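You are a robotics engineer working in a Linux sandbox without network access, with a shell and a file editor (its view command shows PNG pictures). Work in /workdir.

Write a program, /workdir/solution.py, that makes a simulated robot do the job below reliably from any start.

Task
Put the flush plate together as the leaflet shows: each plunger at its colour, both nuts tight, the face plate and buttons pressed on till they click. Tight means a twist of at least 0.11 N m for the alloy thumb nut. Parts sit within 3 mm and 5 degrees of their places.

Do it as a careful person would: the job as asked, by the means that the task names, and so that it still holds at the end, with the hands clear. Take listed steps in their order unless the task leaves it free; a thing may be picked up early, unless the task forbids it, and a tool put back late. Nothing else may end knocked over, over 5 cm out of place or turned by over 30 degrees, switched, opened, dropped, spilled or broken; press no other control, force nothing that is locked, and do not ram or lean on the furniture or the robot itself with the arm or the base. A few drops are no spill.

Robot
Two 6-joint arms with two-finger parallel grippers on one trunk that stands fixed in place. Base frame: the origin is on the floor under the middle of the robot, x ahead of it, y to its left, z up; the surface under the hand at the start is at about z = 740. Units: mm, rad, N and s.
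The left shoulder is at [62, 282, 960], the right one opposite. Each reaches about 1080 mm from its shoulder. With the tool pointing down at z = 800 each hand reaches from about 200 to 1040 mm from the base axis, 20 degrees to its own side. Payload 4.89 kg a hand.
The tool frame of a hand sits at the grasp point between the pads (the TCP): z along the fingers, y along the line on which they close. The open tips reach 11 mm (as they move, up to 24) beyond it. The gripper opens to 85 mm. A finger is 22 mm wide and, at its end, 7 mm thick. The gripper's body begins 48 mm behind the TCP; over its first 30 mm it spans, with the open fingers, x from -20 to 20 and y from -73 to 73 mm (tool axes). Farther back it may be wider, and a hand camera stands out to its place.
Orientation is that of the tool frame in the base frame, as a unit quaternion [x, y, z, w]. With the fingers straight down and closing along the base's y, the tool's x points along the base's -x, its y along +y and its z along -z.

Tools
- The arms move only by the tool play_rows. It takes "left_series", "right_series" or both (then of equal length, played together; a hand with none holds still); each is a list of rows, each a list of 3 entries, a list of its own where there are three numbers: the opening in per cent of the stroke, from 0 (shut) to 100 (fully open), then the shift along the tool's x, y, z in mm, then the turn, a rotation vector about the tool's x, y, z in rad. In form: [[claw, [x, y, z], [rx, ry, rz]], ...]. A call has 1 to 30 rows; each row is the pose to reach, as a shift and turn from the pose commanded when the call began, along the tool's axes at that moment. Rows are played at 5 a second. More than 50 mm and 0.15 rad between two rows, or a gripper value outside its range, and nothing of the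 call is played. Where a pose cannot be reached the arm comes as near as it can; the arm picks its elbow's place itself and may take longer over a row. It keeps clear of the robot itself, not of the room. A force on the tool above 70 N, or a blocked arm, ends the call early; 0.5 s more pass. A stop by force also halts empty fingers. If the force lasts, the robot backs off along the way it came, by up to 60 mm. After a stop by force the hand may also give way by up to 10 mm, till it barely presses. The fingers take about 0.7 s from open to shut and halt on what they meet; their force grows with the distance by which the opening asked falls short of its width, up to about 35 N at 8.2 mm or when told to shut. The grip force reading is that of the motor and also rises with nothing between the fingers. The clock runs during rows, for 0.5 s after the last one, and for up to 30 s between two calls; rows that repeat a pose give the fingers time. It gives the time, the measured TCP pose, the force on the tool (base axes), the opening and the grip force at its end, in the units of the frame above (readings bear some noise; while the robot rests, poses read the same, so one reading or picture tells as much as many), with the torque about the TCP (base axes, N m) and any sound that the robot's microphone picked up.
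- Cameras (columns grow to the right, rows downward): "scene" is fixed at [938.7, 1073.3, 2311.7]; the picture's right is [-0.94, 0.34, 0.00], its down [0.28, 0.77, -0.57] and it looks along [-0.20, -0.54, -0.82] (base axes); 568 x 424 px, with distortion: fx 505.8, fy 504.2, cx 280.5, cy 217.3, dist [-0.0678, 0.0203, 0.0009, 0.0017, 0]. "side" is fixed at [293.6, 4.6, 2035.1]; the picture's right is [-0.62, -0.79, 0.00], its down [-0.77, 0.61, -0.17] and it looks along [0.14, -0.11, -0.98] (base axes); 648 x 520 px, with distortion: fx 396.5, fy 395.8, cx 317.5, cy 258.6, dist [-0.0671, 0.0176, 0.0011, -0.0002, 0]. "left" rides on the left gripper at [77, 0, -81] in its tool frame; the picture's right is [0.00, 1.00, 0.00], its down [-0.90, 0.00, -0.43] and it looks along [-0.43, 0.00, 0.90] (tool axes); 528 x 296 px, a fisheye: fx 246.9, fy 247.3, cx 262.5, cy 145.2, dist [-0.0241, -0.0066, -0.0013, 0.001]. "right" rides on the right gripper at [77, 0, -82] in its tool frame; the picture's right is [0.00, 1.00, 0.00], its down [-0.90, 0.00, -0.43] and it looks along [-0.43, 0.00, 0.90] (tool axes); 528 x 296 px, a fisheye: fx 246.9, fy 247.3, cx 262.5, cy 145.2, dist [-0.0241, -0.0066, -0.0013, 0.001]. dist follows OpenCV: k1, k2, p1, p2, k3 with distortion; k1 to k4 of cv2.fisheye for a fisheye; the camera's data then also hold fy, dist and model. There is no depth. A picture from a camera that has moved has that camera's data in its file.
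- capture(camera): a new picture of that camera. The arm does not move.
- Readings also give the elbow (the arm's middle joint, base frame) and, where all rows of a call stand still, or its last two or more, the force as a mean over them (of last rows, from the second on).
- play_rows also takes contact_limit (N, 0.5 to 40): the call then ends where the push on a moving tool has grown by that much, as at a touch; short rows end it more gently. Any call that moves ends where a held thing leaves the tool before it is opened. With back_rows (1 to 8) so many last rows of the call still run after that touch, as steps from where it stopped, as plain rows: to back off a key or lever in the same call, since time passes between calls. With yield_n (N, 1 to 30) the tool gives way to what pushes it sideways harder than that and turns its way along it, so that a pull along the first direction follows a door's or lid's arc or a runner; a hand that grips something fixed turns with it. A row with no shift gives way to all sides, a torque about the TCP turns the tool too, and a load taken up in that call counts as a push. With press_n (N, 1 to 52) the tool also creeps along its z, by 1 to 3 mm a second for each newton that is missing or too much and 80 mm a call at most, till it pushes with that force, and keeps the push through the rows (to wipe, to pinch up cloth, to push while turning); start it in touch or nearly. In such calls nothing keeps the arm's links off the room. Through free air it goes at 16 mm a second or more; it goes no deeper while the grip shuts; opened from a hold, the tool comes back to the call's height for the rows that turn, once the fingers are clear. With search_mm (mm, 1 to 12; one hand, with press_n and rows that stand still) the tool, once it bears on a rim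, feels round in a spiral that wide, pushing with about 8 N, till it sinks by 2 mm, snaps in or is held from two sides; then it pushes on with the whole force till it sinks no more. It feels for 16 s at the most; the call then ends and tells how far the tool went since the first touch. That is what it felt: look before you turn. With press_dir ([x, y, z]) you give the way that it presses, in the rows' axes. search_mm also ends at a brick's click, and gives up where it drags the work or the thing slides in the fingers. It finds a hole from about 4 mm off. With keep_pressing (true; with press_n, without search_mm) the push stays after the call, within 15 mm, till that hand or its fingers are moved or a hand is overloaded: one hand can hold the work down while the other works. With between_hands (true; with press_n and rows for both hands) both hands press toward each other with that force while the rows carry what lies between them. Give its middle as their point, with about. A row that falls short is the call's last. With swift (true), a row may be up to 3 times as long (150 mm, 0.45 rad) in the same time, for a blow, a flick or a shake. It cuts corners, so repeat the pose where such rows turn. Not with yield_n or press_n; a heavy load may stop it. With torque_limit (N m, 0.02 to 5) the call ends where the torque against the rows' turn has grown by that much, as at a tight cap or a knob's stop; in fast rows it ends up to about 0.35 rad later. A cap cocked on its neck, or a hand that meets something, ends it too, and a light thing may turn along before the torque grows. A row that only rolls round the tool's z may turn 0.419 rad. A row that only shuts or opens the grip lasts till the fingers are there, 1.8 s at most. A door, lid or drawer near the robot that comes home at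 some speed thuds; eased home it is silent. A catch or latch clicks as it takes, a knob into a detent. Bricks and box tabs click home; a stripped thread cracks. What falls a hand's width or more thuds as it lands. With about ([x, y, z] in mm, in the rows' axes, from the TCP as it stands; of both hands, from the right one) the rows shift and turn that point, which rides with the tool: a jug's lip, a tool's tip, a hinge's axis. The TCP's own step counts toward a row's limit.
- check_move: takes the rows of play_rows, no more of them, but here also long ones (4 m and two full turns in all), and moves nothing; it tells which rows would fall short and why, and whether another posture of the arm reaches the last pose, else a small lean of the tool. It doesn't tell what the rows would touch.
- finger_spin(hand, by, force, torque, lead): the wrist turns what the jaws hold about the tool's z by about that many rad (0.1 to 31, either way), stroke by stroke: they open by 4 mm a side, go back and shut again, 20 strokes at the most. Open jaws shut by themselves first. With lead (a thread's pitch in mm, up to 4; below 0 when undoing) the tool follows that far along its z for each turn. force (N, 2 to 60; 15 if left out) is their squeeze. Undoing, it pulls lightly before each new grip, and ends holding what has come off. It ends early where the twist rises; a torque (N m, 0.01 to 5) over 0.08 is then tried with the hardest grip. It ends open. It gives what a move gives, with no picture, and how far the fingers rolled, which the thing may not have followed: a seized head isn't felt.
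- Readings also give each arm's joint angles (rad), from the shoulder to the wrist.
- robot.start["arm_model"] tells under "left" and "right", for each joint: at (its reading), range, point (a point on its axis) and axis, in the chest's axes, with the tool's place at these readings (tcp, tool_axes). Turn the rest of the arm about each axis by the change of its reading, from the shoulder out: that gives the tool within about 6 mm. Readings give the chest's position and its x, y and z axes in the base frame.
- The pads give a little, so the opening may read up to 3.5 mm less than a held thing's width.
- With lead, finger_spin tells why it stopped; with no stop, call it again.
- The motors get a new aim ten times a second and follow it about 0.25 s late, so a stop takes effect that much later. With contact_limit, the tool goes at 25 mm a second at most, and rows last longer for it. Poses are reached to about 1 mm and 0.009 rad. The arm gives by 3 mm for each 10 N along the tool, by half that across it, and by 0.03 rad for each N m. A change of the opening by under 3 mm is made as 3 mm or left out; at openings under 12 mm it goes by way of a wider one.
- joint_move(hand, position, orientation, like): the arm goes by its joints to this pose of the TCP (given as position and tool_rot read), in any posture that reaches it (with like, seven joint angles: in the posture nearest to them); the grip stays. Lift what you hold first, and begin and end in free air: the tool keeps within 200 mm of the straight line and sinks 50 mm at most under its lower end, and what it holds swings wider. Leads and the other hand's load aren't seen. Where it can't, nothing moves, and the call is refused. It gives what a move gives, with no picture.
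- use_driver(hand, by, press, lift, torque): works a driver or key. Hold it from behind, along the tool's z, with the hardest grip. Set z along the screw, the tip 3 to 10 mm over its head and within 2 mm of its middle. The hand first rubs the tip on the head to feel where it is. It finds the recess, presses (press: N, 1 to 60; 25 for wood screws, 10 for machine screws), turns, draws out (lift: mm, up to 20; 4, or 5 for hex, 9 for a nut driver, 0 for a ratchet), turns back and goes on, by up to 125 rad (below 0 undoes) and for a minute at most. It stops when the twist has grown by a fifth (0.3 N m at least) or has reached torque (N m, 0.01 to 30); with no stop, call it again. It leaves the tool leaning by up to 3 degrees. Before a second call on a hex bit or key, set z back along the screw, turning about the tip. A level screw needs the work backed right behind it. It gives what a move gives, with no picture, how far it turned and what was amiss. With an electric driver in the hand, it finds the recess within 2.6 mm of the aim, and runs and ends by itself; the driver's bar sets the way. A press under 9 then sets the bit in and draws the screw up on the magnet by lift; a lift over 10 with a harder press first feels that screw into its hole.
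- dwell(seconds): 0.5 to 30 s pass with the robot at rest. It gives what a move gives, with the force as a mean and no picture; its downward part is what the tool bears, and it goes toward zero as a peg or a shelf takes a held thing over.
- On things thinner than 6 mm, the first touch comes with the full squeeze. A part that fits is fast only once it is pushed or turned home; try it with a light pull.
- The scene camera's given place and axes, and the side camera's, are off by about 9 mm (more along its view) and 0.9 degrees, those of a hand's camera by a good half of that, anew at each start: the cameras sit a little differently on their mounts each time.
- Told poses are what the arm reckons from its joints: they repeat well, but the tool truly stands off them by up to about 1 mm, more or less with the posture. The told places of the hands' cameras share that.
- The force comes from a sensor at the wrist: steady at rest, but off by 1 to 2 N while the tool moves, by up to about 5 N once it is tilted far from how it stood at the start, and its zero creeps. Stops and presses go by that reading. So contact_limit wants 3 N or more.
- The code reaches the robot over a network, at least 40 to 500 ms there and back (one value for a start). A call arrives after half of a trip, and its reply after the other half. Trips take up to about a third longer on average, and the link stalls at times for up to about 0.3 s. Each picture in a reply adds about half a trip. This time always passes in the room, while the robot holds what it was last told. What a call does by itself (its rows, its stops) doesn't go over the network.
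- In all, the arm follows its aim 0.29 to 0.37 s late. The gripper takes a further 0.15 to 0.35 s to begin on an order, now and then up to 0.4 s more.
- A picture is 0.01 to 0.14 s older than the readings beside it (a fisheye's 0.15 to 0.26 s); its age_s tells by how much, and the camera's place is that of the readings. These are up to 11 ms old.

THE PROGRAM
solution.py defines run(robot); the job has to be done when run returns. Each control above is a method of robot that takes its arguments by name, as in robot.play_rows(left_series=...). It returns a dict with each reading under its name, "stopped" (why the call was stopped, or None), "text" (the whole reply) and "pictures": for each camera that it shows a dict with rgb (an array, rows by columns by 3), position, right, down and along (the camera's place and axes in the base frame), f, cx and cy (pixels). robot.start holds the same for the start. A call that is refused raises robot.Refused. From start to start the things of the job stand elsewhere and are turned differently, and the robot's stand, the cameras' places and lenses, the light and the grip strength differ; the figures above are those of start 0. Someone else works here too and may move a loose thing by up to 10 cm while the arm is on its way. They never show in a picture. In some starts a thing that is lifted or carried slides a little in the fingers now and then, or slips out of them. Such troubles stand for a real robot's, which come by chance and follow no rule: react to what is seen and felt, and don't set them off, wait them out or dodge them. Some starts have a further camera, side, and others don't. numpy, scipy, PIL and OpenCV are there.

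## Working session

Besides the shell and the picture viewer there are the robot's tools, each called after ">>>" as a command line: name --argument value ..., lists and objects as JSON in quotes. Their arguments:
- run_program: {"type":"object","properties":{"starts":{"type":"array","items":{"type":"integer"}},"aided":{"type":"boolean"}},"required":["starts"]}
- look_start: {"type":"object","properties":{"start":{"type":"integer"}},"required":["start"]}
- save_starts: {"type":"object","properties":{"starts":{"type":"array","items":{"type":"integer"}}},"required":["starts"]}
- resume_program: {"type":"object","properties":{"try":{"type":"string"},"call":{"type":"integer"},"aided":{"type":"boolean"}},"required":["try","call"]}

Start 0 reads:
clock: 0.0
left_position: [705.6, 294.0, 1018.2]
left_tool_rot: [0.0, 1.0, 0.0, 0.0]
left_ft_force: [0.0, 0.0, 0.0]
left_wrist_torque: [0.0, 0.0, 0.0]
left_width: 85.1
left_gripper_force: 0.0
left_joint angles: [-0.014, 0.393, 0.0, 1.415, 1.81, 1.571, -0.014]
left_elbow: [223.1, 414.9, 1353.0]
right_position: [657.6, -284.1, 1053.4]
right_tool_rot: [0.0, 1.0, 0.0, 0.0]
right_ft_force: [0.0, 0.0, 0.0]
right_wrist_torque: [0.0, 0.0, 0.0]
right_width: 85.1
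right_gripper_force: 0.2
right_joint angles: [0.003, 0.269, 0.0, 1.492, 1.763, 1.571, 0.003]
right_elbow: [173.0, -413.0, 1370.2]
chest position: [0.0, 0.0, 959.9]
chest axes: [[1.0, -0.0004, 0.0], [0.0004, 1.0, 0.0], [0.0, 0.0, 1.0]]
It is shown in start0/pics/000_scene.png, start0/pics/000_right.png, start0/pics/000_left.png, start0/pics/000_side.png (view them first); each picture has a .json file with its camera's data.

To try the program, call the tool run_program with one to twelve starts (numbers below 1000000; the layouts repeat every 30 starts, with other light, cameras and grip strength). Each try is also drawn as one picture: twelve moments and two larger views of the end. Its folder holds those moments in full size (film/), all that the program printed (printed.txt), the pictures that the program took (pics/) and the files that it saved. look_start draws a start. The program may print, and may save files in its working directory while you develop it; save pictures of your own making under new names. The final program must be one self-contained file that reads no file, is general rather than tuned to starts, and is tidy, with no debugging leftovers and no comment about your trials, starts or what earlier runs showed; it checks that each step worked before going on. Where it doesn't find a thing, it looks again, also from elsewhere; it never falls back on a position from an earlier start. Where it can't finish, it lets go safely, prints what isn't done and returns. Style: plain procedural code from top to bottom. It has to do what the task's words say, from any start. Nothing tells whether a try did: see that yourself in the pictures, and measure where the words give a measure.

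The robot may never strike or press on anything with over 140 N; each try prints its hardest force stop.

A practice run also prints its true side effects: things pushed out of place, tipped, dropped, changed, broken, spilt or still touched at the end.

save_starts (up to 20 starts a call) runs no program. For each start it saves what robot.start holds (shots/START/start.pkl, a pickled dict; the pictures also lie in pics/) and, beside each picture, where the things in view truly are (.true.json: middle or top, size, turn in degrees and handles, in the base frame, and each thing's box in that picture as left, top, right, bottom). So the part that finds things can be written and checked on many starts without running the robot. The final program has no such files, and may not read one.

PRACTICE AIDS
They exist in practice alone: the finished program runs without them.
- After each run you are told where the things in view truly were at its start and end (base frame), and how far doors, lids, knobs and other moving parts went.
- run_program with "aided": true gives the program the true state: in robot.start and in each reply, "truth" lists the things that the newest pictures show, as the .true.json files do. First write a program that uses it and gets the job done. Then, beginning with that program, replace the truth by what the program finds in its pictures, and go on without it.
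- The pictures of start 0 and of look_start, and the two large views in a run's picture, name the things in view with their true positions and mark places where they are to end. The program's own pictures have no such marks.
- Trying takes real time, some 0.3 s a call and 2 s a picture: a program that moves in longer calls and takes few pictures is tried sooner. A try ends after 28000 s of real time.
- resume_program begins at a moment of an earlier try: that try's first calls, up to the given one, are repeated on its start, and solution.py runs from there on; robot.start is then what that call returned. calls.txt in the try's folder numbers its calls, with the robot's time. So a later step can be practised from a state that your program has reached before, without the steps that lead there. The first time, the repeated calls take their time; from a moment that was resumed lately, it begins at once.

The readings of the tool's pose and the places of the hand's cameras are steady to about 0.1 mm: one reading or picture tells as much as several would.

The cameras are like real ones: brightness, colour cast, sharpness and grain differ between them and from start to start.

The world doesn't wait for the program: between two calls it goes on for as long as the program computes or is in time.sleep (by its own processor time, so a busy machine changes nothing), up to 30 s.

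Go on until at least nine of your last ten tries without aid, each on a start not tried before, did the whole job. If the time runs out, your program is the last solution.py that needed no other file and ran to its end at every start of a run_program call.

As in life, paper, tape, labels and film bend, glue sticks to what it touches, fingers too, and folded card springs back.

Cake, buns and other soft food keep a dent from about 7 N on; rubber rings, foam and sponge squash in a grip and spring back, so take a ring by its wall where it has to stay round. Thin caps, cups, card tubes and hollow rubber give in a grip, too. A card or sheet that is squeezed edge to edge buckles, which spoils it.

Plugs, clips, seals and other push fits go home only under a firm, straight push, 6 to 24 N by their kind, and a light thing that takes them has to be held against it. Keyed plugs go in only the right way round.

```bash
cd /workdir; ls -laR . | head -60; cat start0/pics/*.json; nproc; free -g
```

```text
.:
total 16
drwxr-xr-x  4 agent agent 4096 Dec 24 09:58 .
drwxr-xr-x 22 root  root  4096 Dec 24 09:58 ..
drwxr-xr-x  2 agent agent 4096 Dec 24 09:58 pics
drwxr-xr-x  3 agent agent 4096 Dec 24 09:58 start0

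./pics:
total 8
drwxr-xr-x 2 agent agent 4096 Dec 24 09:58 .
drwxr-xr-x 4 agent agent 4096 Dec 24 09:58 ..

./start0:
total 12
drwxr-xr-x 3 agent agent 4096 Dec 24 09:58 .
drwxr-xr-x 4 agent agent 4096 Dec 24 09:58 ..
drwxr-xr-x 2 agent agent 4096 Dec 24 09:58 pics

./start0/pics:
total 1500
drwxr-xr-x 2 agent agent   4096 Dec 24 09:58 .
drwxr-xr-x 3 agent agent   4096 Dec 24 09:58 ..
-rw-r--r-- 1 agent agent    268 Jan  1  1970 000_left.json
-rw-r--r-- 1 agent agent 244801 Jan  1  1970 000_left.png
-rw-r--r-- 1 agent agent    269 Jan  1  1970 000_right.json
-rw-r--r-- 1 agent agent 262123 Jan  1  1970 000_right.png
-rw-r--r-- 1 agent agent    275 Jan  1  1970 000_scene.json
-rw-r--r-- 1 agent agent 422341 Jan  1  1970 000_scene.png
-rw-r--r-- 1 agent agent    274 Jan  1  1970 000_side.json
-rw-r--r-- 1 agent agent 576253 Jan  1  1970 000_side.png
{"position": [627.7, 294.2, 1098.3], "right": [-0.0018, 1.0, 0.0005], "down": [0.902, 0.0015, 0.4316], "along": [0.4316, 0.0012, -0.902], "f": 246.9, "cx": 262.5, "cy": 145.2, "fy": 247.3, "dist": [-0.0241, -0.0066, -0.0013, 0.001], "model": "fisheye", "age_s": 0.163}{"position": [581.5, -284.9, 1134.9], "right": [-0.0016, 1.0, 0.0013], "down": [0.902, 0.0009, 0.4316], "along": [0.4316, 0.0019, -0.902], "f": 246.9, "cx": 262.5, "cy": 145.2, "fy": 247.3, "dist": [-0.0241, -0.0066, -0.0013, 0.001], "model": "fisheye", "age_s": 0.215}{"position": [938.7, 1073.3, 2311.7], "right": [-0.9402, 0.3405, 0.0], "down": [0.2786, 0.7694, -0.5748], "along": [-0.1957, -0.5404, -0.8183], "f": 505.8, "cx": 280.5, "cy": 217.3, "fy": 504.2, "dist": [-0.0678, 0.0203, 0.0009, 0.0017, 0], "model": "radial", "age_s": 0.023}{"position": [293.6, 4.6, 2035.1], "right": [-0.6189, -0.7854, 0.0], "down": [-0.7735, 0.6095, -0.1739], "along": [0.1366, -0.1076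, -0.9848], "f": 396.5, "cx": 317.5, "cy": 258.6, "fy": 395.8, "dist": [-0.0671, 0.0176, 0.0011, -0.0002, 0], "model": "radial", "age_s": 0.055}2
               total        used        free      shared  buff/cache   available
Mem:               3           0           3           0           0           3
Swap:              0           0           0
```

View /workdir/start0/pics/000_scene.png

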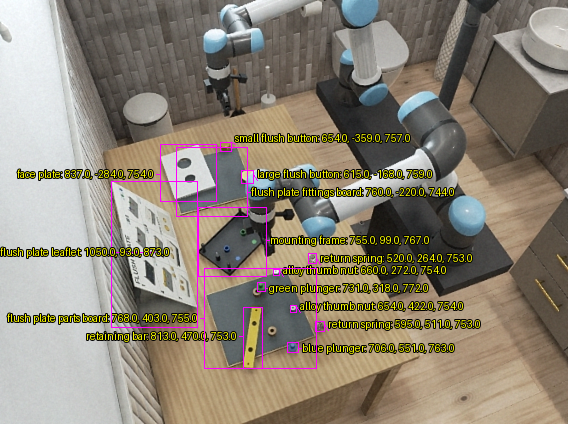

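View /workdir/start0/pics/000_right.png

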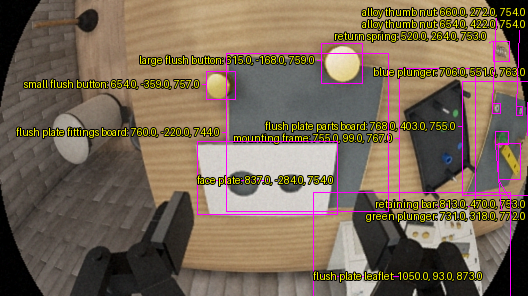

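View /workdir/start0/pics/000_left.png

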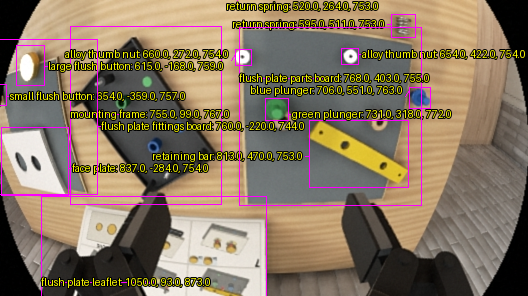

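View /workdir/start0/pics/000_side.png

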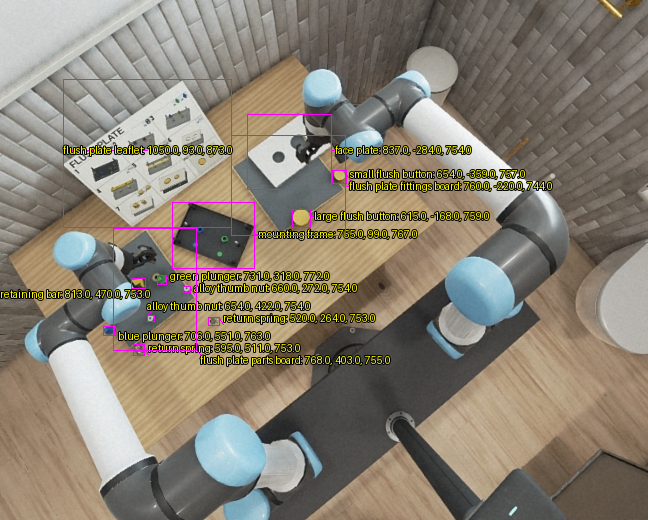

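>>> save_starts --starts '[0,1,2,3,4,5,6,7,8,9,10,11,12,13,14,15,16,17,18,19]'

```text
shots/0: start.pkl, pics/000_scene.true.json, pics/000_right.true.json, pics/000_left.true.json, pics/000_side.true.json
shots/1: start.pkl, pics/000_scene.true.json, pics/000_right.true.json, pics/000_left.true.json, pics/000_side.true.json
shots/2: start.pkl, pics/000_scene.true.json, pics/000_right.true.json, pics/000_left.true.json, pics/000_side.true.json
shots/3: start.pkl, pics/000_scene.true.json, pics/000_right.true.json, pics/000_left.true.json, pics/000_side.true.json
shots/4: start.pkl, pics/000_scene.true.json, pics/000_right.true.json, pics/000_left.true.json, pics/000_side.true.json
shots/5: start.pkl, pics/000_scene.true.json, pics/000_right.true.json, pics/000_left.true.json, pics/000_side.true.json
shots/6: start.pkl, pics/000_scene.true.json, pics/000_right.true.json, pics/000_left.true.json, pics/000_side.true.json
shots/7: start.pkl, pics/000_scene.true.json, pics/000_right.true.json, pics/000_left.true.json, pics/000_side.true.json
shots/8: start.pkl, pics/000_scene.true.json, pics/000_right.true.json, pics/000_left.true.json, pics/000_side.true.json
shots/9: start.pkl, pics/000_scene.true.json, pics/000_right.true.json, pics/000_left.true.json, pics/000_side.true.json
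shots/10: start.pkl, pics/000_scene.true.json, pics/000_right.true.json, pics/000_left.true.json, pics/000_side.true.json
shots/11: start.pkl, pics/000_scene.true.json, pics/000_right.true.json, pics/000_left.true.json, pics/000_side.true.json
shots/12: start.pkl, pics/000_scene.true.json, pics/000_right.true.json, pics/000_left.true.json, pics/000_side.true.json
shots/13: start.pkl, pics/000_scene.true.json, pics/000_right.true.json, pics/000_left.true.json, pics/000_side.true.json
shots/14: start.pkl, pics/000_scene.true.json, pics/000_right.true.json, pics/000_left.true.json, pics/000_side.true.json
shots/15: start.pkl, pics/000_scene.true.json, pics/000_right.true.json, pics/000_left.true.json, pics/000_side.true.json
shots/16: start.pkl, pics/000_scene.true.json, pics/000_right.true.json, pics/000_left.true.json, pics/000_side.true.json
shots/17: start.pkl, pics/000_scene.true.json, pics/000_right.true.json, pics/000_left.true.json, pics/000_side.true.json
shots/18: start.pkl, pics/000_scene.true.json, pics/000_right.true.json, pics/000_left.true.json, pics/000_side.true.json
shots/19: start.pkl, pics/000_scene.true.json, pics/000_right.true.json, pics/000_left.true.json, pics/000_side.true.json
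```

```bash
cd /workdir; ls shots/0 shots/0/pics; python3 -c "
import json
for t in json.load(open('shots/0/pics/000_side.true.json')): print(t)
" || cat shots/0/pics/000_side.true.json; python3 -c "
import pickle
d=pickle.load(open('shots/0/start.pkl','rb'))
for k,v in d.items():
    if k=='pictures':
        for c,p in v.items(): print(c,{a:(b if a!='rgb' else b.shape) for a,b in p.items()})
    else: print(k,':',v)
"; python3 -V; python3 -c "import cv2,scipy,numpy;print(cv2.__version__,scipy.__version__,numpy.__version__)"; pip list 2>/dev/null; which gcc g++
```

```text
shots/0:
pics
start.pkl

shots/0/pics:
000_left.json
000_left.png
000_left.true.json
000_right.json
000_right.png
000_right.true.json
000_scene.json
000_scene.png
000_scene.true.json
000_side.json
000_side.png
000_side.true.json
time_s
things
stopped : None
text : clock: 0.0
left_position: [705.6, 294.0, 1018.2]
left_tool_rot: [0.0, 1.0, 0.0, 0.0]
left_ft_force: [0.0, 0.0, 0.0]
left_wrist_torque: [0.0, 0.0, 0.0]
left_width: 85.1
left_gripper_force: 0.0
left_joint angles: [-0.014, 0.393, 0.0, 1.415, 1.81, 1.571, -0.014]
left_elbow: [223.1, 414.9, 1353.0]
right_position: [657.6, -284.1, 1053.4]
right_tool_rot: [0.0, 1.0, 0.0, 0.0]
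right_ft_force: [0.0, 0.0, 0.0]
right_wrist_torque: [0.0, 0.0, 0.0]
right_width: 85.1
right_gripper_force: 0.2
right_joint angles: [0.003, 0.269, 0.0, 1.492, 1.763, 1.571, 0.003]
right_elbow: [173.0, -413.0, 1370.2]
chest position: [0.0, 0.0, 959.9]
chest axes: [[1.0, -0.0004, 0.0], [0.0004, 1.0, 0.0], [0.0, 0.0, 1.0]]
clock : 0.0
left_position : [705.6, 294.0, 1018.2]
left_tool_rot : [0.0, 1.0, 0.0, 0.0]
left_ft_force : [0.0, 0.0, 0.0]
left_wrist_torque : [0.0, 0.0, 0.0]
left_width : 85.1
left_gripper_force : 0.0
left_joint angles : [-0.014, 0.393, 0.0, 1.415, 1.81, 1.571, -0.014]
left_elbow : [223.1, 414.9, 1353.0]
right_position : [657.6, -284.1, 1053.4]
right_tool_rot : [0.0, 1.0, 0.0, 0.0]
right_ft_force : [0.0, 0.0, 0.0]
right_wrist_torque : [0.0, 0.0, 0.0]
right_width : 85.1
right_gripper_force : 0.2
right_joint angles : [0.003, 0.269, 0.0, 1.492, 1.763, 1.571, 0.003]
right_elbow : [173.0, -413.0, 1370.2]
chest position : [0.0, 0.0, 959.9]
chest axes : [[1.0, -0.0004, 0.0], [0.0004, 1.0, 0.0], [0.0, 0.0, 1.0]]
scene {'position': array([ 938.7, 1073.3, 2311.7]), 'right': array([-0.9402,  0.3405,  0.    ]), 'down': array([ 0.2786,  0.7694, -0.5748]), 'along': array([-0.1957, -0.5404, -0.8183]), 'f': 505.8, 'cx': 280.5, 'cy': 217.3, 'fy': 504.2, 'dist': array([-0.0678,  0.0203,  0.0009,  0.0017,  0.    ]), 'model': 'radial', 'age_s': 0.023, 'rgb': (424, 568, 3)}
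right {'position': array([ 581.5, -284.9, 1134.9]), 'right': array([-0.0016,  1.    ,  0.0013]), 'down': array([9.020e-01, 9.000e-04, 4.316e-01]), 'along': array([ 0.4316,  0.0019, -0.902 ]), 'f': 246.9, 'cx': 262.5, 'cy': 145.2, 'fy': 247.3, 'dist': array([-0.0241, -0.0066, -0.0013,  0.001 ]), 'model': 'fisheye', 'age_s': 0.215, 'rgb': (296, 528, 3)}
left {'position': array([ 627.7,  294.2, 1098.3]), 'right': array([-1.8e-03,  1.0e+00,  5.0e-04]), 'down': array([0.902 , 0.0015, 0.4316]), 'along': array([ 0.4316,  0.0012, -0.902 ]), 'f': 246.9, 'cx': 262.5, 'cy': 145.2, 'fy': 247.3, 'dist': array([-0.0241, -0.0066, -0.0013,  0.001 ]), 'model': 'fisheye', 'age_s': 0.163, 'rgb': (296, 528, 3)}
side {'position': array([ 293.6,    4.6, 2035.1]), 'right': array([-0.6189, -0.7854,  0.    ]), 'down': array([-0.7735,  0.6095, -0.1739]), 'along': array([ 0.1366, -0.1076, -0.9848]), 'f': 396.5, 'cx': 317.5, 'cy': 258.6, 'fy': 395.8, 'dist': array([-0.0671,  0.0176,  0.0011, -0.0002,  0.    ]), 'model': 'radial', 'age_s': 0.055, 'rgb': (520, 648, 3)}
arm_model : {'left': {'at': [-0.01326, 0.39305, 0.0, 1.41564, 1.80956, 1.57027, -0.01344], 'range': [[-2.96706, 2.96706], [-1.65806, 1.95477], [0.0, 0.0], [0.03491, 2.86234], [-1.15192, 4.76475], [-2.96706, 2.96706], [-3.05433, 3.05433]], 'point': [[60.0, 420.0, 0.0], [61.8, 282.0, 0.0], [61.8, 282.0, 0.0], [222.8, 415.1, 392.6], [603.8, 420.2, 300.2], [605.5, 293.2, 300.2], [705.5, 294.5, 200.3]], 'axis': [[0.0, 0.0, -1.0], [-0.0132, 0.9999, 0.0], [0.0, 0.0, 0.0], [-0.0132, 0.9999, 0.0], [0.0132, -0.9999, 0.0], [0.9999, 0.0132, 0.0008], [-0.0008, 0.0005, 1.0]], 'slides': [False, False, False, False, False, False, False], 'tcp': [705.6, 294.4, 58.2], 'tool_axes': [[-1.0, 0.0002, -0.0008], [0.0002, 1.0, -0.0005], [0.0008, -0.0005, -1.0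]]}, 'right': {'at': [0.00314, 0.2693, 0.0, 1.49208, 1.76208, 1.57062, 0.00332], 'range': [[-2.96706, 2.96706], [-1.65806, 1.95477], [0.0, 0.0], [0.03491, 2.86234], [-1.15192, 4.76475], [-2.96706, 2.96706], [-3.05433, 3.05433]], 'point': [[60.0, -420.0, 0.0], [59.6, -282.0, 0.0], [59.6, -282.0, 0.0], [173.1, -412.6, 409.7], [558.0, -411.4, 335.4], [557.6, -284.4, 335.4], [657.6, -284.1, 235.5]], 'axis': [[0.0, 0.0, 1.0], [-0.0031, 1.0, 0.0], [0.0, 0.0, 0.0], [-0.0031, 1.0, 0.0], [0.0031, -1.0, 0.0], [-1.0, -0.0031, -0.0006], [0.0006, 0.0002, -1.0]], 'slides': [False, False, False, False, False, False, False], 'tcp': [657.7, -284.1, 93.4], 'tool_axes': [[-1.0, 0.0003, -0.0006], [0.0003, 1.0, 0.0002], [0.0006, 0.0002, -1.0]]}}
Python 3.13.15
4.12.0 1.16.1 2.3.5which: no gcc in (/usr/local/sbin:/usr/local/bin:/usr/sbin:/usr/bin:/sbin:/bin)
which: no g++ in (/usr/local/sbin:/usr/local/bin:/usr/sbin:/usr/bin:/sbin:/bin)
```

```bash
cd /workdir; python3 -c "
import json
for s in [0,1,2]:
  print(s)
  for t in json.load(open(f'shots/{s}/pics/000_side.true.json'))['things']: print(t)
"; cat > /tmp/up.py <<'E'
import sys,cv2
im=cv2.imread(sys.argv[1]); x0,y0,x1,y1=map(int,sys.argv[2:6]); s=float(sys.argv[6])
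cv2.imwrite(sys.argv[7],cv2.resize(im[y0:y1,x0:x1],None,fx=s,fy=s,interpolation=cv2.INTER_CUBIC))
E
mkdir -p v; python3 /tmp/up.py shots/0/pics/000_side.png 40 60 360 370 4 v/a.png; python3 /tmp/up.py shots/0/pics/000_left.png 0 0 528 296 3 v/b.png;  python3 /tmp/up.py shots/0/pics/000_right.png 0 0 528 296 3 v/c.png
```

```text
0
{'name': 'mounting frame', 'centre': [755.0, 99.0, 767.0], 'size': [232.0, 154.0, 55.0], 'yaw': -149.0, 'tilt': 0, 'foot_top_z': [740.0, 795.0], 'box': [172, 202, 254, 268]}
{'name': 'retaining bar', 'centre': [813.0, 470.0, 753.0], 'size': [208.0, 32.0, 8.0], 'yaw': 63.0, 'tilt': 0, 'foot_top_z': [749.0, 757.0], 'box': [131, 278, 145, 288]}
{'name': 'return spring', 'centre': [595.0, 511.0, 753.0], 'size': [27.0, 27.0, 26.0], 'yaw': 88.0, 'tilt': 90, 'foot_top_z': [734.0, 772.0], 'box': [133, 344, 144, 355]}
{'name': 'blue plunger', 'centre': [706.0, 551.0, 763.0], 'size': [30.0, 30.0, 46.0], 'yaw': -157.0, 'tilt': 0, 'foot_top_z': [740.0, 786.0], 'box': [103, 326, 114, 335]}
{'name': 'return spring', 'centre': [520.0, 264.0, 753.0], 'size': [27.0, 27.0, 26.0], 'yaw': 65.0, 'tilt': 0, 'foot_top_z': [740.0, 766.0], 'box': [208, 317, 219, 325]}
{'name': 'green plunger', 'centre': [731.0, 318.0, 772.0], 'size': [30.0, 30.0, 46.0], 'yaw': 61.0, 'tilt': 0, 'foot_top_z': [749.0, 796.0], 'box': [157, 275, 166, 284]}
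{'name': 'face plate', 'centre': [837.0, -284.0, 754.0], 'size': [244.0, 165.0, 12.0], 'yaw': 91.0, 'tilt': 3, 'foot_top_z': [740.0, 768.0], 'box': [247, 114, 331, 189]}
{'name': 'alloy thumb nut', 'centre': [654.0, 422.0, 754.0], 'size': [20.0, 19.0, 11.0], 'yaw': -156.0, 'tilt': 0, 'foot_top_z': [749.0, 760.0], 'box': [147, 315, 154, 321]}
{'name': 'large flush button', 'centre': [615.0, -168.0, 759.0], 'size': [58.0, 58.0, 20.0], 'yaw': 156.0, 'tilt': 0, 'foot_top_z': [749.0, 769.0], 'box': [292, 209, 310, 227]}
{'name': 'alloy thumb nut', 'centre': [660.0, 272.0, 754.0], 'size': [20.0, 19.0, 11.0], 'yaw': 63.0, 'tilt': 0, 'foot_top_z': [749.0, 760.0], 'box': [183, 286, 190, 292]}
{'name': 'small flush button', 'centre': [654.0, -359.0, 757.0], 'size': [42.0, 42.0, 20.0], 'yaw': 76.0, 'tilt': 20, 'foot_top_z': [739.0, 774.0], 'box': [332, 170, 346, 183]}
{'name': 'flush plate parts board', 'centre': [768.0, 403.0, 755.0], 'size': [270.0, 300.0, 30.0], 'yaw': -90.0, 'tilt': 0, 'foot_top_z': [740.0, 769.0], 'box': [113, 228, 196, 350]}
{'name': 'flush plate fittings board', 'centre': [760.0, -220.0, 744.0], 'size': [270.0, 300.0, 9.0], 'yaw': -92.0, 'tilt': 0, 'foot_top_z': [740.0, 749.0], 'box': [231, 135, 345, 235]}
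{'name': 'flush plate leaflet', 'centre': [1050.0, 93.0, 873.0], 'size': [420.0, 193.0, 265.0], 'yaw': -90.0, 'tilt': 0, 'foot_top_z': [740.0, 1005.0], 'box': [63, 79, 231, 227]}
1
{'name': 'mounting frame', 'centre': [846.0, -50.0, 767.0], 'size': [232.0, 154.0, 55.0], 'yaw': 79.0, 'tilt': 0, 'foot_top_z': [740.0, 795.0], 'box': [176, 209, 254, 275]}
{'name': 'retaining bar', 'centre': [893.0, 377.0, 753.0], 'size': [208.0, 32.0, 8.0], 'yaw': -178.0, 'tilt': 0, 'foot_top_z': [749.0, 757.0], 'box': [82, 271, 121, 326]}
{'name': 'return spring', 'centre': [640.0, 340.0, 753.0], 'size': [27.0, 27.0, 26.0], 'yaw': 91.0, 'tilt': 90, 'foot_top_z': [734.0, 772.0]}
{'name': 'blue plunger', 'centre': [808.0, 280.0, 772.0], 'size': [30.0, 30.0, 46.0], 'yaw': -18.0, 'tilt': 0, 'foot_top_z': [749.0, 795.0], 'box': [130, 298, 139, 308]}
{'name': 'return spring', 'centre': [640.0, 173.0, 753.0], 'size': [27.0, 27.0, 26.0], 'yaw': -100.0, 'tilt': 90, 'foot_top_z': [737.0, 770.0], 'box': [184, 323, 194, 333]}
{'name': 'green plunger', 'centre': [798.0, 178.0, 772.0], 'size': [30.0, 30.0, 46.0], 'yaw': -90.0, 'tilt': 0, 'foot_top_z': [749.0, 795.0], 'box': [158, 284, 167, 293]}
{'name': 'face plate', 'centre': [864.0, -374.0, 755.0], 'size': [244.0, 165.0, 12.0], 'yaw': -91.0, 'tilt': 0, 'foot_top_z': [749.0, 761.0], 'box': [249, 151, 332, 225]}
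{'name': 'alloy thumb nut', 'centre': [690.0, 400.0, 745.0], 'size': [20.0, 19.0, 11.0], 'yaw': 100.0, 'tilt': 0, 'foot_top_z': [740.0, 751.0]}
{'name': 'large flush button', 'centre': [673.0, -253.0, 759.0], 'size': [58.0, 58.0, 20.0], 'yaw': -13.0, 'tilt': 0, 'foot_top_z': [749.0, 769.0], 'box': [282, 241, 300, 259]}
{'name': 'alloy thumb nut', 'centre': [738.0, 176.0, 754.0], 'size': [20.0, 19.0, 11.0], 'yaw': -54.0, 'tilt': 0, 'foot_top_z': [749.0, 760.0], 'box': [170, 300, 177, 307]}
{'name': 'small flush button', 'centre': [720.0, -390.0, 759.0], 'size': [42.0, 42.0, 20.0], 'yaw': 92.0, 'tilt': 0, 'foot_top_z': [749.0, 769.0], 'box': [311, 211, 324, 224]}
{'name': 'flush plate fittings board', 'centre': [814.0, -373.0, 744.0], 'size': [270.0, 300.0, 9.0], 'yaw': -91.0, 'tilt': 0, 'foot_top_z': [740.0, 749.0], 'box': [244, 148, 354, 248]}
{'name': 'flush plate parts board', 'centre': [818.0, 253.0, 755.0], 'size': [270.0, 300.0, 30.0], 'yaw': -90.0, 'tilt': 0, 'foot_top_z': [740.0, 769.0], 'box': [93, 239, 200, 344]}
2
{'name': 'mounting frame', 'centre': [710.0, 0.0, 767.0], 'size': [232.0, 154.0, 55.0], 'yaw': -172.0, 'tilt': 0, 'foot_top_z': [740.0, 795.0], 'box': [195, 210, 270, 286]}
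{'name': 'retaining bar', 'centre': [855.0, 420.0, 753.0], 'size': [208.0, 32.0, 8.0], 'yaw': 58.0, 'tilt': 0, 'foot_top_z': [749.0, 757.0], 'box': [83, 271, 140, 280]}
{'name': 'return spring', 'centre': [643.0, 440.0, 762.0], 'size': [27.0, 27.0, 26.0], 'yaw': 162.0, 'tilt': 0, 'foot_top_z': [749.0, 775.0]}
{'name': 'blue plunger', 'centre': [718.0, 427.0, 772.0], 'size': [30.0, 30.0, 46.0], 'yaw': -23.0, 'tilt': 0, 'foot_top_z': [749.0, 795.0]}
{'name': 'return spring', 'centre': [541.0, 241.0, 753.0], 'size': [27.0, 27.0, 26.0], 'yaw': -63.0, 'tilt': 0, 'foot_top_z': [740.0, 766.0], 'box': [191, 320, 201, 328]}
{'name': 'green plunger', 'centre': [752.0, 267.0, 772.0], 'size': [30.0, 30.0, 46.0], 'yaw': -89.0, 'tilt': 0, 'foot_top_z': [749.0, 795.0], 'box': [154, 272, 164, 280]}
{'name': 'face plate', 'centre': [808.0, -304.0, 755.0], 'size': [244.0, 165.0, 12.0], 'yaw': -83.0, 'tilt': 0, 'foot_top_z': [749.0, 761.0], 'box': [251, 146, 315, 219]}
{'name': 'alloy thumb nut', 'centre': [608.0, 389.0, 745.0], 'size': [20.0, 19.0, 11.0], 'yaw': -27.0, 'tilt': 0, 'foot_top_z': [740.0, 751.0], 'box': [147, 328, 154, 334]}
{'name': 'large flush button', 'centre': [652.0, -269.0, 759.0], 'size': [58.0, 58.0, 20.0], 'yaw': -83.0, 'tilt': 0, 'foot_top_z': [749.0, 769.0], 'box': [296, 212, 313, 230]}
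{'name': 'alloy thumb nut', 'centre': [682.0, 217.0, 754.0], 'size': [20.0, 19.0, 11.0], 'yaw': 149.0, 'tilt': 0, 'foot_top_z': [749.0, 760.0], 'box': [179, 283, 186, 289]}
{'name': 'small flush button', 'centre': [615.0, -364.0, 759.0], 'size': [42.0, 42.0, 20.0], 'yaw': 76.0, 'tilt': 0, 'foot_top_z': [749.0, 769.0], 'box': [327, 210, 339, 222]}
{'name': 'flush plate parts board', 'centre': [771.0, 342.0, 755.0], 'size': [270.0, 300.0, 30.0], 'yaw': -89.0, 'tilt': 0, 'foot_top_z': [740.0, 769.0], 'box': [91, 230, 195, 342]}
{'name': 'flush plate fittings board', 'centre': [759.0, -311.0, 744.0], 'size': [270.0, 300.0, 9.0], 'yaw': -83.0, 'tilt': 0, 'foot_top_z': [740.0, 749.0], 'box': [246, 143, 342, 246]}
```

View /workdir/v/a.png

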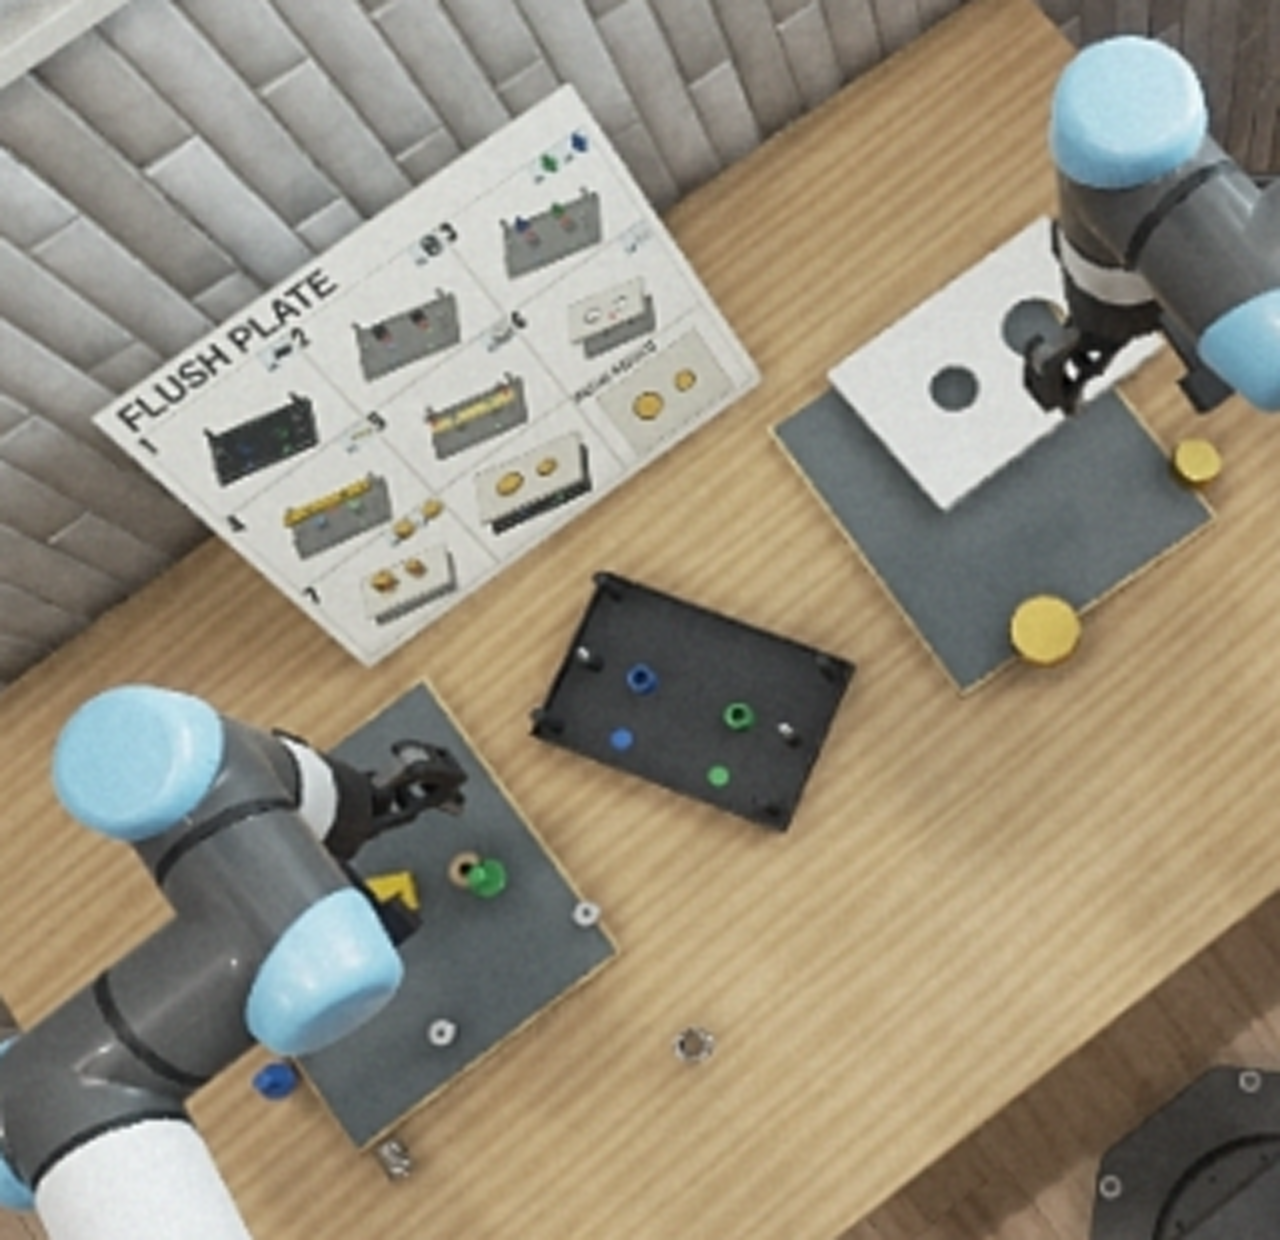

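View /workdir/v/b.png

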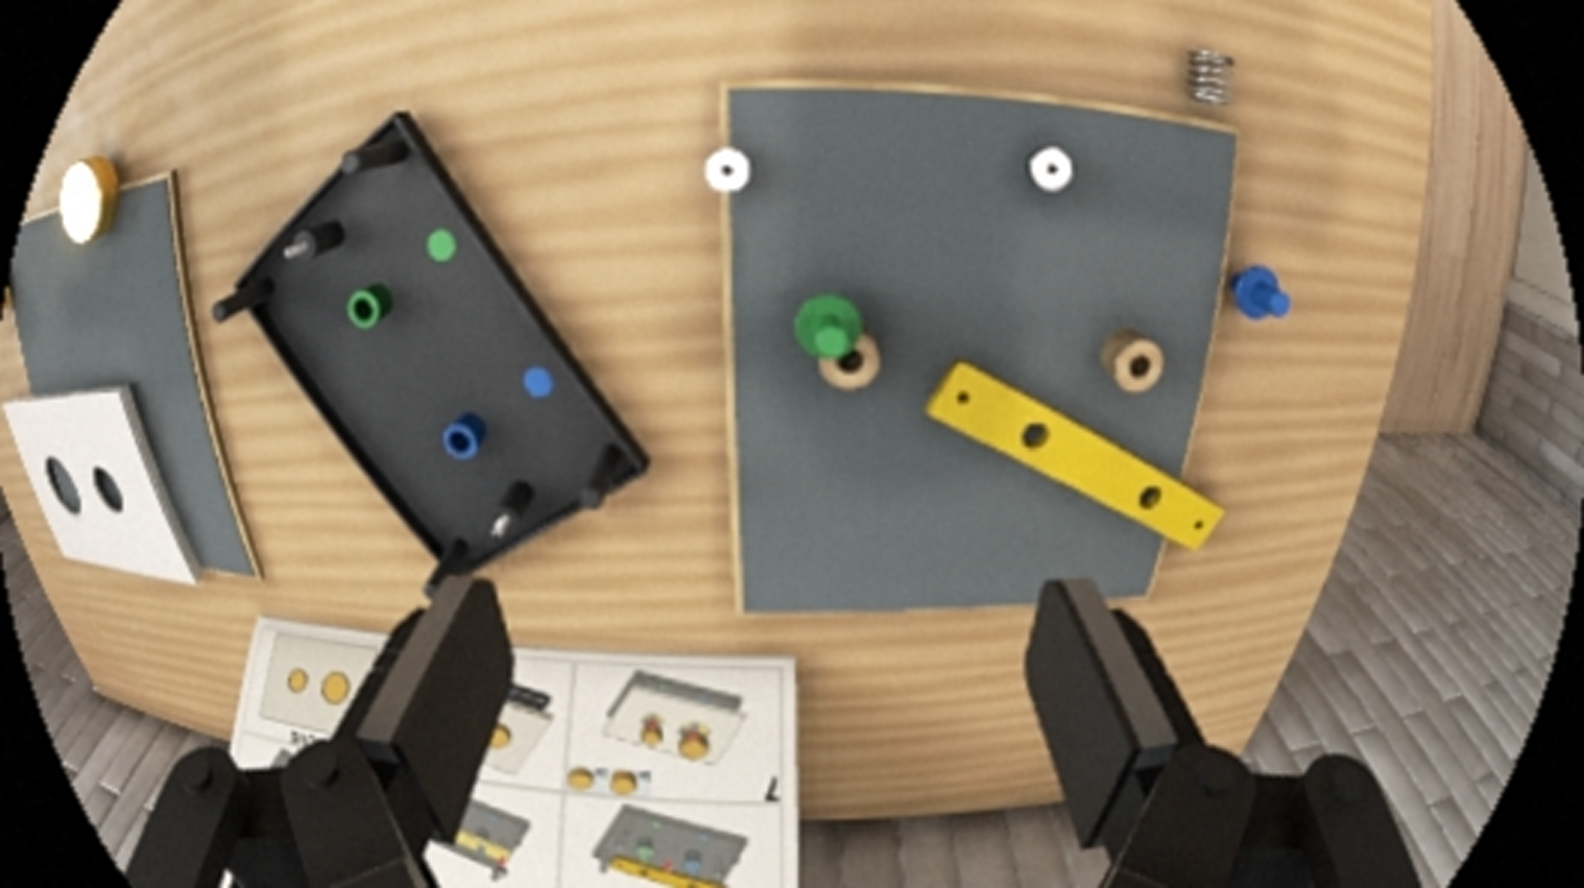

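>>> save_starts --starts '[20,21,22,23,24,25,26,27,28,29,30,31,32,33,34,35,36,37,38,39]'

```text
shots/20: start.pkl, pics/000_scene.true.json, pics/000_right.true.json, pics/000_left.true.json, pics/000_side.true.json
shots/21: start.pkl, pics/000_scene.true.json, pics/000_right.true.json, pics/000_left.true.json, pics/000_side.true.json
shots/22: start.pkl, pics/000_scene.true.json, pics/000_right.true.json, pics/000_left.true.json, pics/000_side.true.json
shots/23: start.pkl, pics/000_scene.true.json, pics/000_right.true.json, pics/000_left.true.json, pics/000_side.true.json
shots/24: start.pkl, pics/000_scene.true.json, pics/000_right.true.json, pics/000_left.true.json, pics/000_side.true.json
shots/25: start.pkl, pics/000_scene.true.json, pics/000_right.true.json, pics/000_left.true.json, pics/000_side.true.json
shots/26: start.pkl, pics/000_scene.true.json, pics/000_right.true.json, pics/000_left.true.json, pics/000_side.true.json
shots/27: start.pkl, pics/000_scene.true.json, pics/000_right.true.json, pics/000_left.true.json, pics/000_side.true.json
shots/28: start.pkl, pics/000_scene.true.json, pics/000_right.true.json, pics/000_left.true.json, pics/000_side.true.json
shots/29: start.pkl, pics/000_scene.true.json, pics/000_right.true.json, pics/000_left.true.json, pics/000_side.true.json
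shots/30: start.pkl, pics/000_scene.true.json, pics/000_right.true.json, pics/000_left.true.json, pics/000_side.true.json
shots/31: start.pkl, pics/000_scene.true.json, pics/000_right.true.json, pics/000_left.true.json, pics/000_side.true.json
shots/32: start.pkl, pics/000_scene.true.json, pics/000_right.true.json, pics/000_left.true.json, pics/000_side.true.json
shots/33: start.pkl, pics/000_scene.true.json, pics/000_right.true.json, pics/000_left.true.json, pics/000_side.true.json
shots/34: start.pkl, pics/000_scene.true.json, pics/000_right.true.json, pics/000_left.true.json, pics/000_side.true.json
shots/35: start.pkl, pics/000_scene.true.json, pics/000_right.true.json, pics/000_left.true.json, pics/000_side.true.json
shots/36: start.pkl, pics/000_scene.true.json, pics/000_right.true.json, pics/000_left.true.json, pics/000_side.true.json
shots/37: start.pkl, pics/000_scene.true.json, pics/000_right.true.json, pics/000_left.true.json, pics/000_side.true.json
shots/38: start.pkl, pics/000_scene.true.json, pics/000_right.true.json, pics/000_left.true.json, pics/000_side.true.json
shots/39: start.pkl, pics/000_scene.true.json, pics/000_right.true.json, pics/000_left.true.json, pics/000_side.true.json
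```

```bash
cd /workdir; cat > truth.py <<'E'
import json,glob,pickle
def things(s):
    out=[]
    for f in sorted(glob.glob(f'/workdir/shots/{s}/pics/*.true.json')):
        for t in json.load(open(f))['things']:
            if not any(o['name']==t['name'] and o['centre']==t['centre'] for o in out): out.append(t)
    return sorted(out,key=lambda t:t['name'])
def start(s): return pickle.load(open(f'/workdir/shots/{s}/start.pkl','rb'))
E
python3 -c "
from truth import *
import collections
by=collections.defaultdict(list)
for s in range(40):
    st=start(s)
    print(s,list(st['pictures']),st['left_position'],st['right_position'],st['chest position'],st['left_tool_rot'], len(things(s)))
    for t in things(s): by[t['name']].append((s,t))
for n in by:
    print(n,set(tuple(t['size']) for s,t in by[n]), set(k for s,t in by[n] for k in t))
"
```

```text
0 ['scene', 'right', 'left', 'side'] [705.6, 294.0, 1018.2] [657.6, -284.1, 1053.4] [0.0, 0.0, 959.9] [0.0, 1.0, 0.0, 0.0] 14
1 ['scene', 'right', 'left', 'side'] [546.2, 126.2, 1038.8] [531.1, -323.1, 992.9] [-0.1, 0.1, 959.9] [0.0, 1.0, 0.0, 0.0] 13
2 ['scene', 'right', 'left', 'side'] [622.8, 280.3, 1025.7] [598.0, -326.0, 1051.6] [-0.0, 0.0, 960.2] [0.0, 1.0, -0.001, -0.001] 13
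3 ['scene', 'right', 'left', 'side'] [664.4, 157.5, 1031.4] [529.5, -387.6, 1023.3] [-0.0, 0.1, 959.9] [0.0, 1.0, 0.0, 0.0] 14
4 ['scene', 'right', 'left', 'side'] [531.3, 178.5, 1034.3] [682.1, -371.5, 985.0] [-0.0, -0.0, 959.9] [0.0, 1.0, 0.0, 0.0] 13
5 ['scene', 'right', 'left', 'side'] [513.9, 224.2, 1072.4] [650.4, -241.8, 1086.0] [-0.1, 0.0, 960.0] [0.0, 1.0, 0.0, 0.0] 13
6 ['scene', 'right', 'left', 'side'] [534.3, 169.4, 1077.3] [508.4, -365.4, 1031.0] [-0.1, 0.0, 960.0] [0.0, 1.0, 0.0, 0.001] 13
7 ['scene', 'right', 'left', 'side'] [505.9, 329.3, 1074.9] [635.9, -192.0, 990.0] [-0.2, 0.1, 960.0] [0.0, 1.0, 0.0, 0.0] 13
8 ['scene', 'right', 'left', 'side'] [696.4, 355.6, 1056.9] [648.8, -170.8, 1058.4] [-0.0, -0.1, 960.1] [0.0, 1.0, 0.0, 0.0] 14
9 ['scene', 'right', 'left', 'side'] [530.7, 181.9, 1001.1] [591.7, -314.6, 1028.6] [0.2, -0.0, 960.1] [0.003, 1.0, 0.003, 0.001] 13
10 ['scene', 'right', 'left', 'side'] [682.8, 219.6, 980.0] [577.2, -197.2, 1033.7] [-0.1, -0.1, 960.2] [0.0, 1.0, 0.0, 0.0] 13
11 ['scene', 'right', 'left', 'side'] [632.3, 248.8, 1003.4] [624.0, -166.4, 1044.5] [0.0, -0.1, 959.8] [0.003, 1.0, 0.001, 0.0] 13
12 ['scene', 'right', 'left', 'side'] [686.1, 278.4, 1015.9] [557.8, -264.0, 1034.9] [0.0, -0.2, 960.1] [0.001, 1.0, 0.0, 0.0] 14
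13 ['scene', 'right', 'left', 'side'] [666.1, 382.4, 1059.8] [545.6, -128.1, 1058.7] [0.2, 0.2, 960.1] [0.0, 1.0, 0.001, 0.0] 14
14 ['scene', 'right', 'left', 'side'] [536.6, 160.9, 1076.9] [618.5, -328.0, 1036.2] [0.1, -0.1, 960.2] [0.001, 1.0, 0.0, -0.001] 13
15 ['scene', 'right', 'left', 'side'] [649.7, 214.5, 1079.6] [512.1, -227.3, 1069.2] [-0.0, -0.0, 960.1] [0.001, 1.0, 0.0, 0.0] 13
16 ['scene', 'right', 'left', 'side'] [593.7, 121.9, 1027.6] [590.5, -298.3, 1051.6] [0.1, -0.1, 959.8] [0.0, 1.0, 0.0, 0.0] 13
17 ['scene', 'right', 'left', 'side'] [549.9, 108.5, 1039.8] [596.3, -455.3, 1011.7] [0.1, 0.0, 960.0] [0.001, 1.0, 0.0, 0.0] 13
18 ['scene', 'right', 'left', 'side'] [613.0, 340.8, 1071.6] [595.0, -177.8, 981.8] [0.1, 0.0, 960.1] [0.0, 1.0, 0.0, 0.0] 13
19 ['scene', 'right', 'left', 'side'] [607.1, 175.4, 1046.8] [512.1, -226.5, 1029.9] [-0.1, -0.0, 960.1] [0.001, 1.0, 0.0, -0.001] 14
20 ['scene', 'right', 'left', 'side'] [570.9, 263.9, 1047.6] [586.9, -181.9, 1001.3] [-0.1, 0.0, 960.1] [0.0, 1.0, -0.001, 0.001] 13
21 ['scene', 'right', 'left', 'side'] [602.2, 341.2, 1077.2] [620.8, -277.9, 1007.1] [-0.2, 0.1, 960.1] [0.0, 1.0, 0.0, 0.0] 13
22 ['scene', 'right', 'left', 'side'] [678.6, 182.6, 1018.2] [560.7, -293.8, 1014.0] [-0.1, 0.1, 960.0] [0.0, 1.0, 0.0, 0.0] 14
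23 ['scene', 'right', 'left', 'side'] [528.2, 188.8, 1012.2] [719.9, -327.6, 986.5] [-0.1, -0.0, 960.0] [-0.001, 1.0, -0.001, 0.0] 13
24 ['scene', 'right', 'left', 'side'] [617.3, 306.7, 1021.1] [542.6, -250.4, 1052.9] [0.1, -0.2, 960.0] [0.0, 1.0, 0.0, 0.0] 13
25 ['scene', 'right', 'left', 'side'] [530.7, 180.2, 1048.1] [514.6, -307.3, 1071.6] [0.0, 0.1, 959.9] [0.0, 1.0, 0.0, 0.0] 13
26 ['scene', 'right', 'left', 'side'] [524.9, 196.6, 1044.6] [534.8, -168.1, 1029.3] [-0.1, 0.2, 960.0] [0.001, 1.0, 0.0, 0.001] 12
27 ['scene', 'right', 'left', 'side'] [550.9, 105.4, 1030.6] [537.2, -419.1, 1001.1] [0.0, -0.1, 960.1] [-0.001, 1.0, 0.0, 0.001] 13
28 ['scene', 'right', 'left', 'side'] [565.7, 237.9, 1047.3] [687.7, -324.0, 1013.8] [0.0, -0.0, 960.1] [0.0, 1.0, 0.0, 0.0] 13
29 ['scene', 'right', 'left', 'side'] [513.0, 319.2, 1055.2] [547.3, -120.4, 1084.6] [-0.0, -0.2, 959.9] [0.0, 1.0, 0.0, 0.0] 12
30 ['scene', 'right', 'left', 'side'] [616.9, 245.9, 1055.5] [603.0, -246.4, 996.2] [0.1, 0.1, 960.1] [0.001, 1.0, 0.0, 0.0] 13
31 ['scene', 'right', 'left', 'side'] [528.2, 190.2, 1059.7] [603.2, -338.1, 998.2] [-0.1, 0.0, 960.2] [0.0, 1.0, 0.0, 0.0] 13
32 ['scene', 'right', 'left', 'side'] [525.5, 195.1, 1046.8] [672.1, -302.4, 986.2] [0.1, -0.1, 959.9] [0.0, 1.0, 0.0, 0.0] 13
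33 ['scene', 'right', 'left', 'side'] [523.8, 199.7, 1019.1] [637.4, -389.5, 1079.3] [-0.0, -0.1, 960.1] [0.001, 1.0, 0.0, 0.0] 13
34 ['scene', 'right', 'left', 'side'] [550.9, 102.8, 1075.1] [662.6, -439.2, 1077.9] [0.2, 0.1, 959.9] [-0.003, 1.0, 0.0, 0.002] 13
35 ['scene', 'right', 'left', 'side'] [668.4, 369.2, 998.8] [521.5, -204.5, 1078.1] [0.1, 0.1, 960.1] [0.001, 1.0, 0.0, 0.0] 13
36 ['scene', 'right', 'left', 'side'] [551.8, 100.4, 1027.6] [530.1, -364.0, 1072.5] [0.1, -0.1, 960.0] [0.0, 1.0, -0.001, -0.001] 13
37 ['scene', 'right', 'left', 'side'] [558.7, 370.7, 1041.7] [612.8, -243.2, 997.2] [0.0, -0.1, 960.1] [0.0, 1.0, 0.0, -0.001] 13
38 ['scene', 'right', 'left', 'side'] [687.6, 399.8, 1022.2] [530.7, -180.8, 1050.4] [-0.0, -0.1, 960.0] [0.001, 1.0, 0.0, 0.0] 14
39 ['scene', 'right', 'left', 'side'] [557.8, 236.4, 1056.4] [661.8, -365.4, 998.7] [-0.1, -0.1, 960.1] [-0.001, 1.0, 0.0, 0.001] 13
alloy thumb nut {(20.0, 19.0, 11.0)} {'yaw', 'box', 'name', 'foot_top_z', 'size', 'tilt', 'centre'}
blue plunger {(30.0, 30.0, 46.0)} {'yaw', 'box', 'name', 'foot_top_z', 'size', 'tilt', 'centre'}
face plate {(244.0, 165.0, 12.0)} {'yaw', 'box', 'name', 'foot_top_z', 'size', 'tilt', 'centre'}
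flush plate fittings board {(270.0, 300.0, 9.0)} {'yaw', 'box', 'name', 'foot_top_z', 'size', 'tilt', 'centre'}
flush plate leaflet {(420.0, 193.0, 265.0)} {'yaw', 'box', 'name', 'foot_top_z', 'size', 'tilt', 'centre'}
flush plate parts board {(270.0, 300.0, 30.0)} {'yaw', 'box', 'name', 'foot_top_z', 'size', 'tilt', 'centre'}
green plunger {(30.0, 30.0, 46.0)} {'yaw', 'box', 'name', 'foot_top_z', 'size', 'tilt', 'centre'}
large flush button {(58.0, 58.0, 20.0)} {'yaw', 'box', 'name', 'foot_top_z', 'size', 'tilt', 'centre'}
mounting frame {(232.0, 154.0, 55.0)} {'yaw', 'box', 'name', 'foot_top_z', 'size', 'tilt', 'centre'}
retaining bar {(208.0, 32.0, 8.0)} {'yaw', 'box', 'name', 'foot_top_z', 'size', 'tilt', 'centre'}
return spring {(27.0, 27.0, 26.0)} {'yaw', 'box', 'name', 'foot_top_z', 'size', 'tilt', 'centre'}
small flush button {(42.0, 42.0, 20.0)} {'yaw', 'box', 'name', 'foot_top_z', 'size', 'tilt', 'centre'}
```

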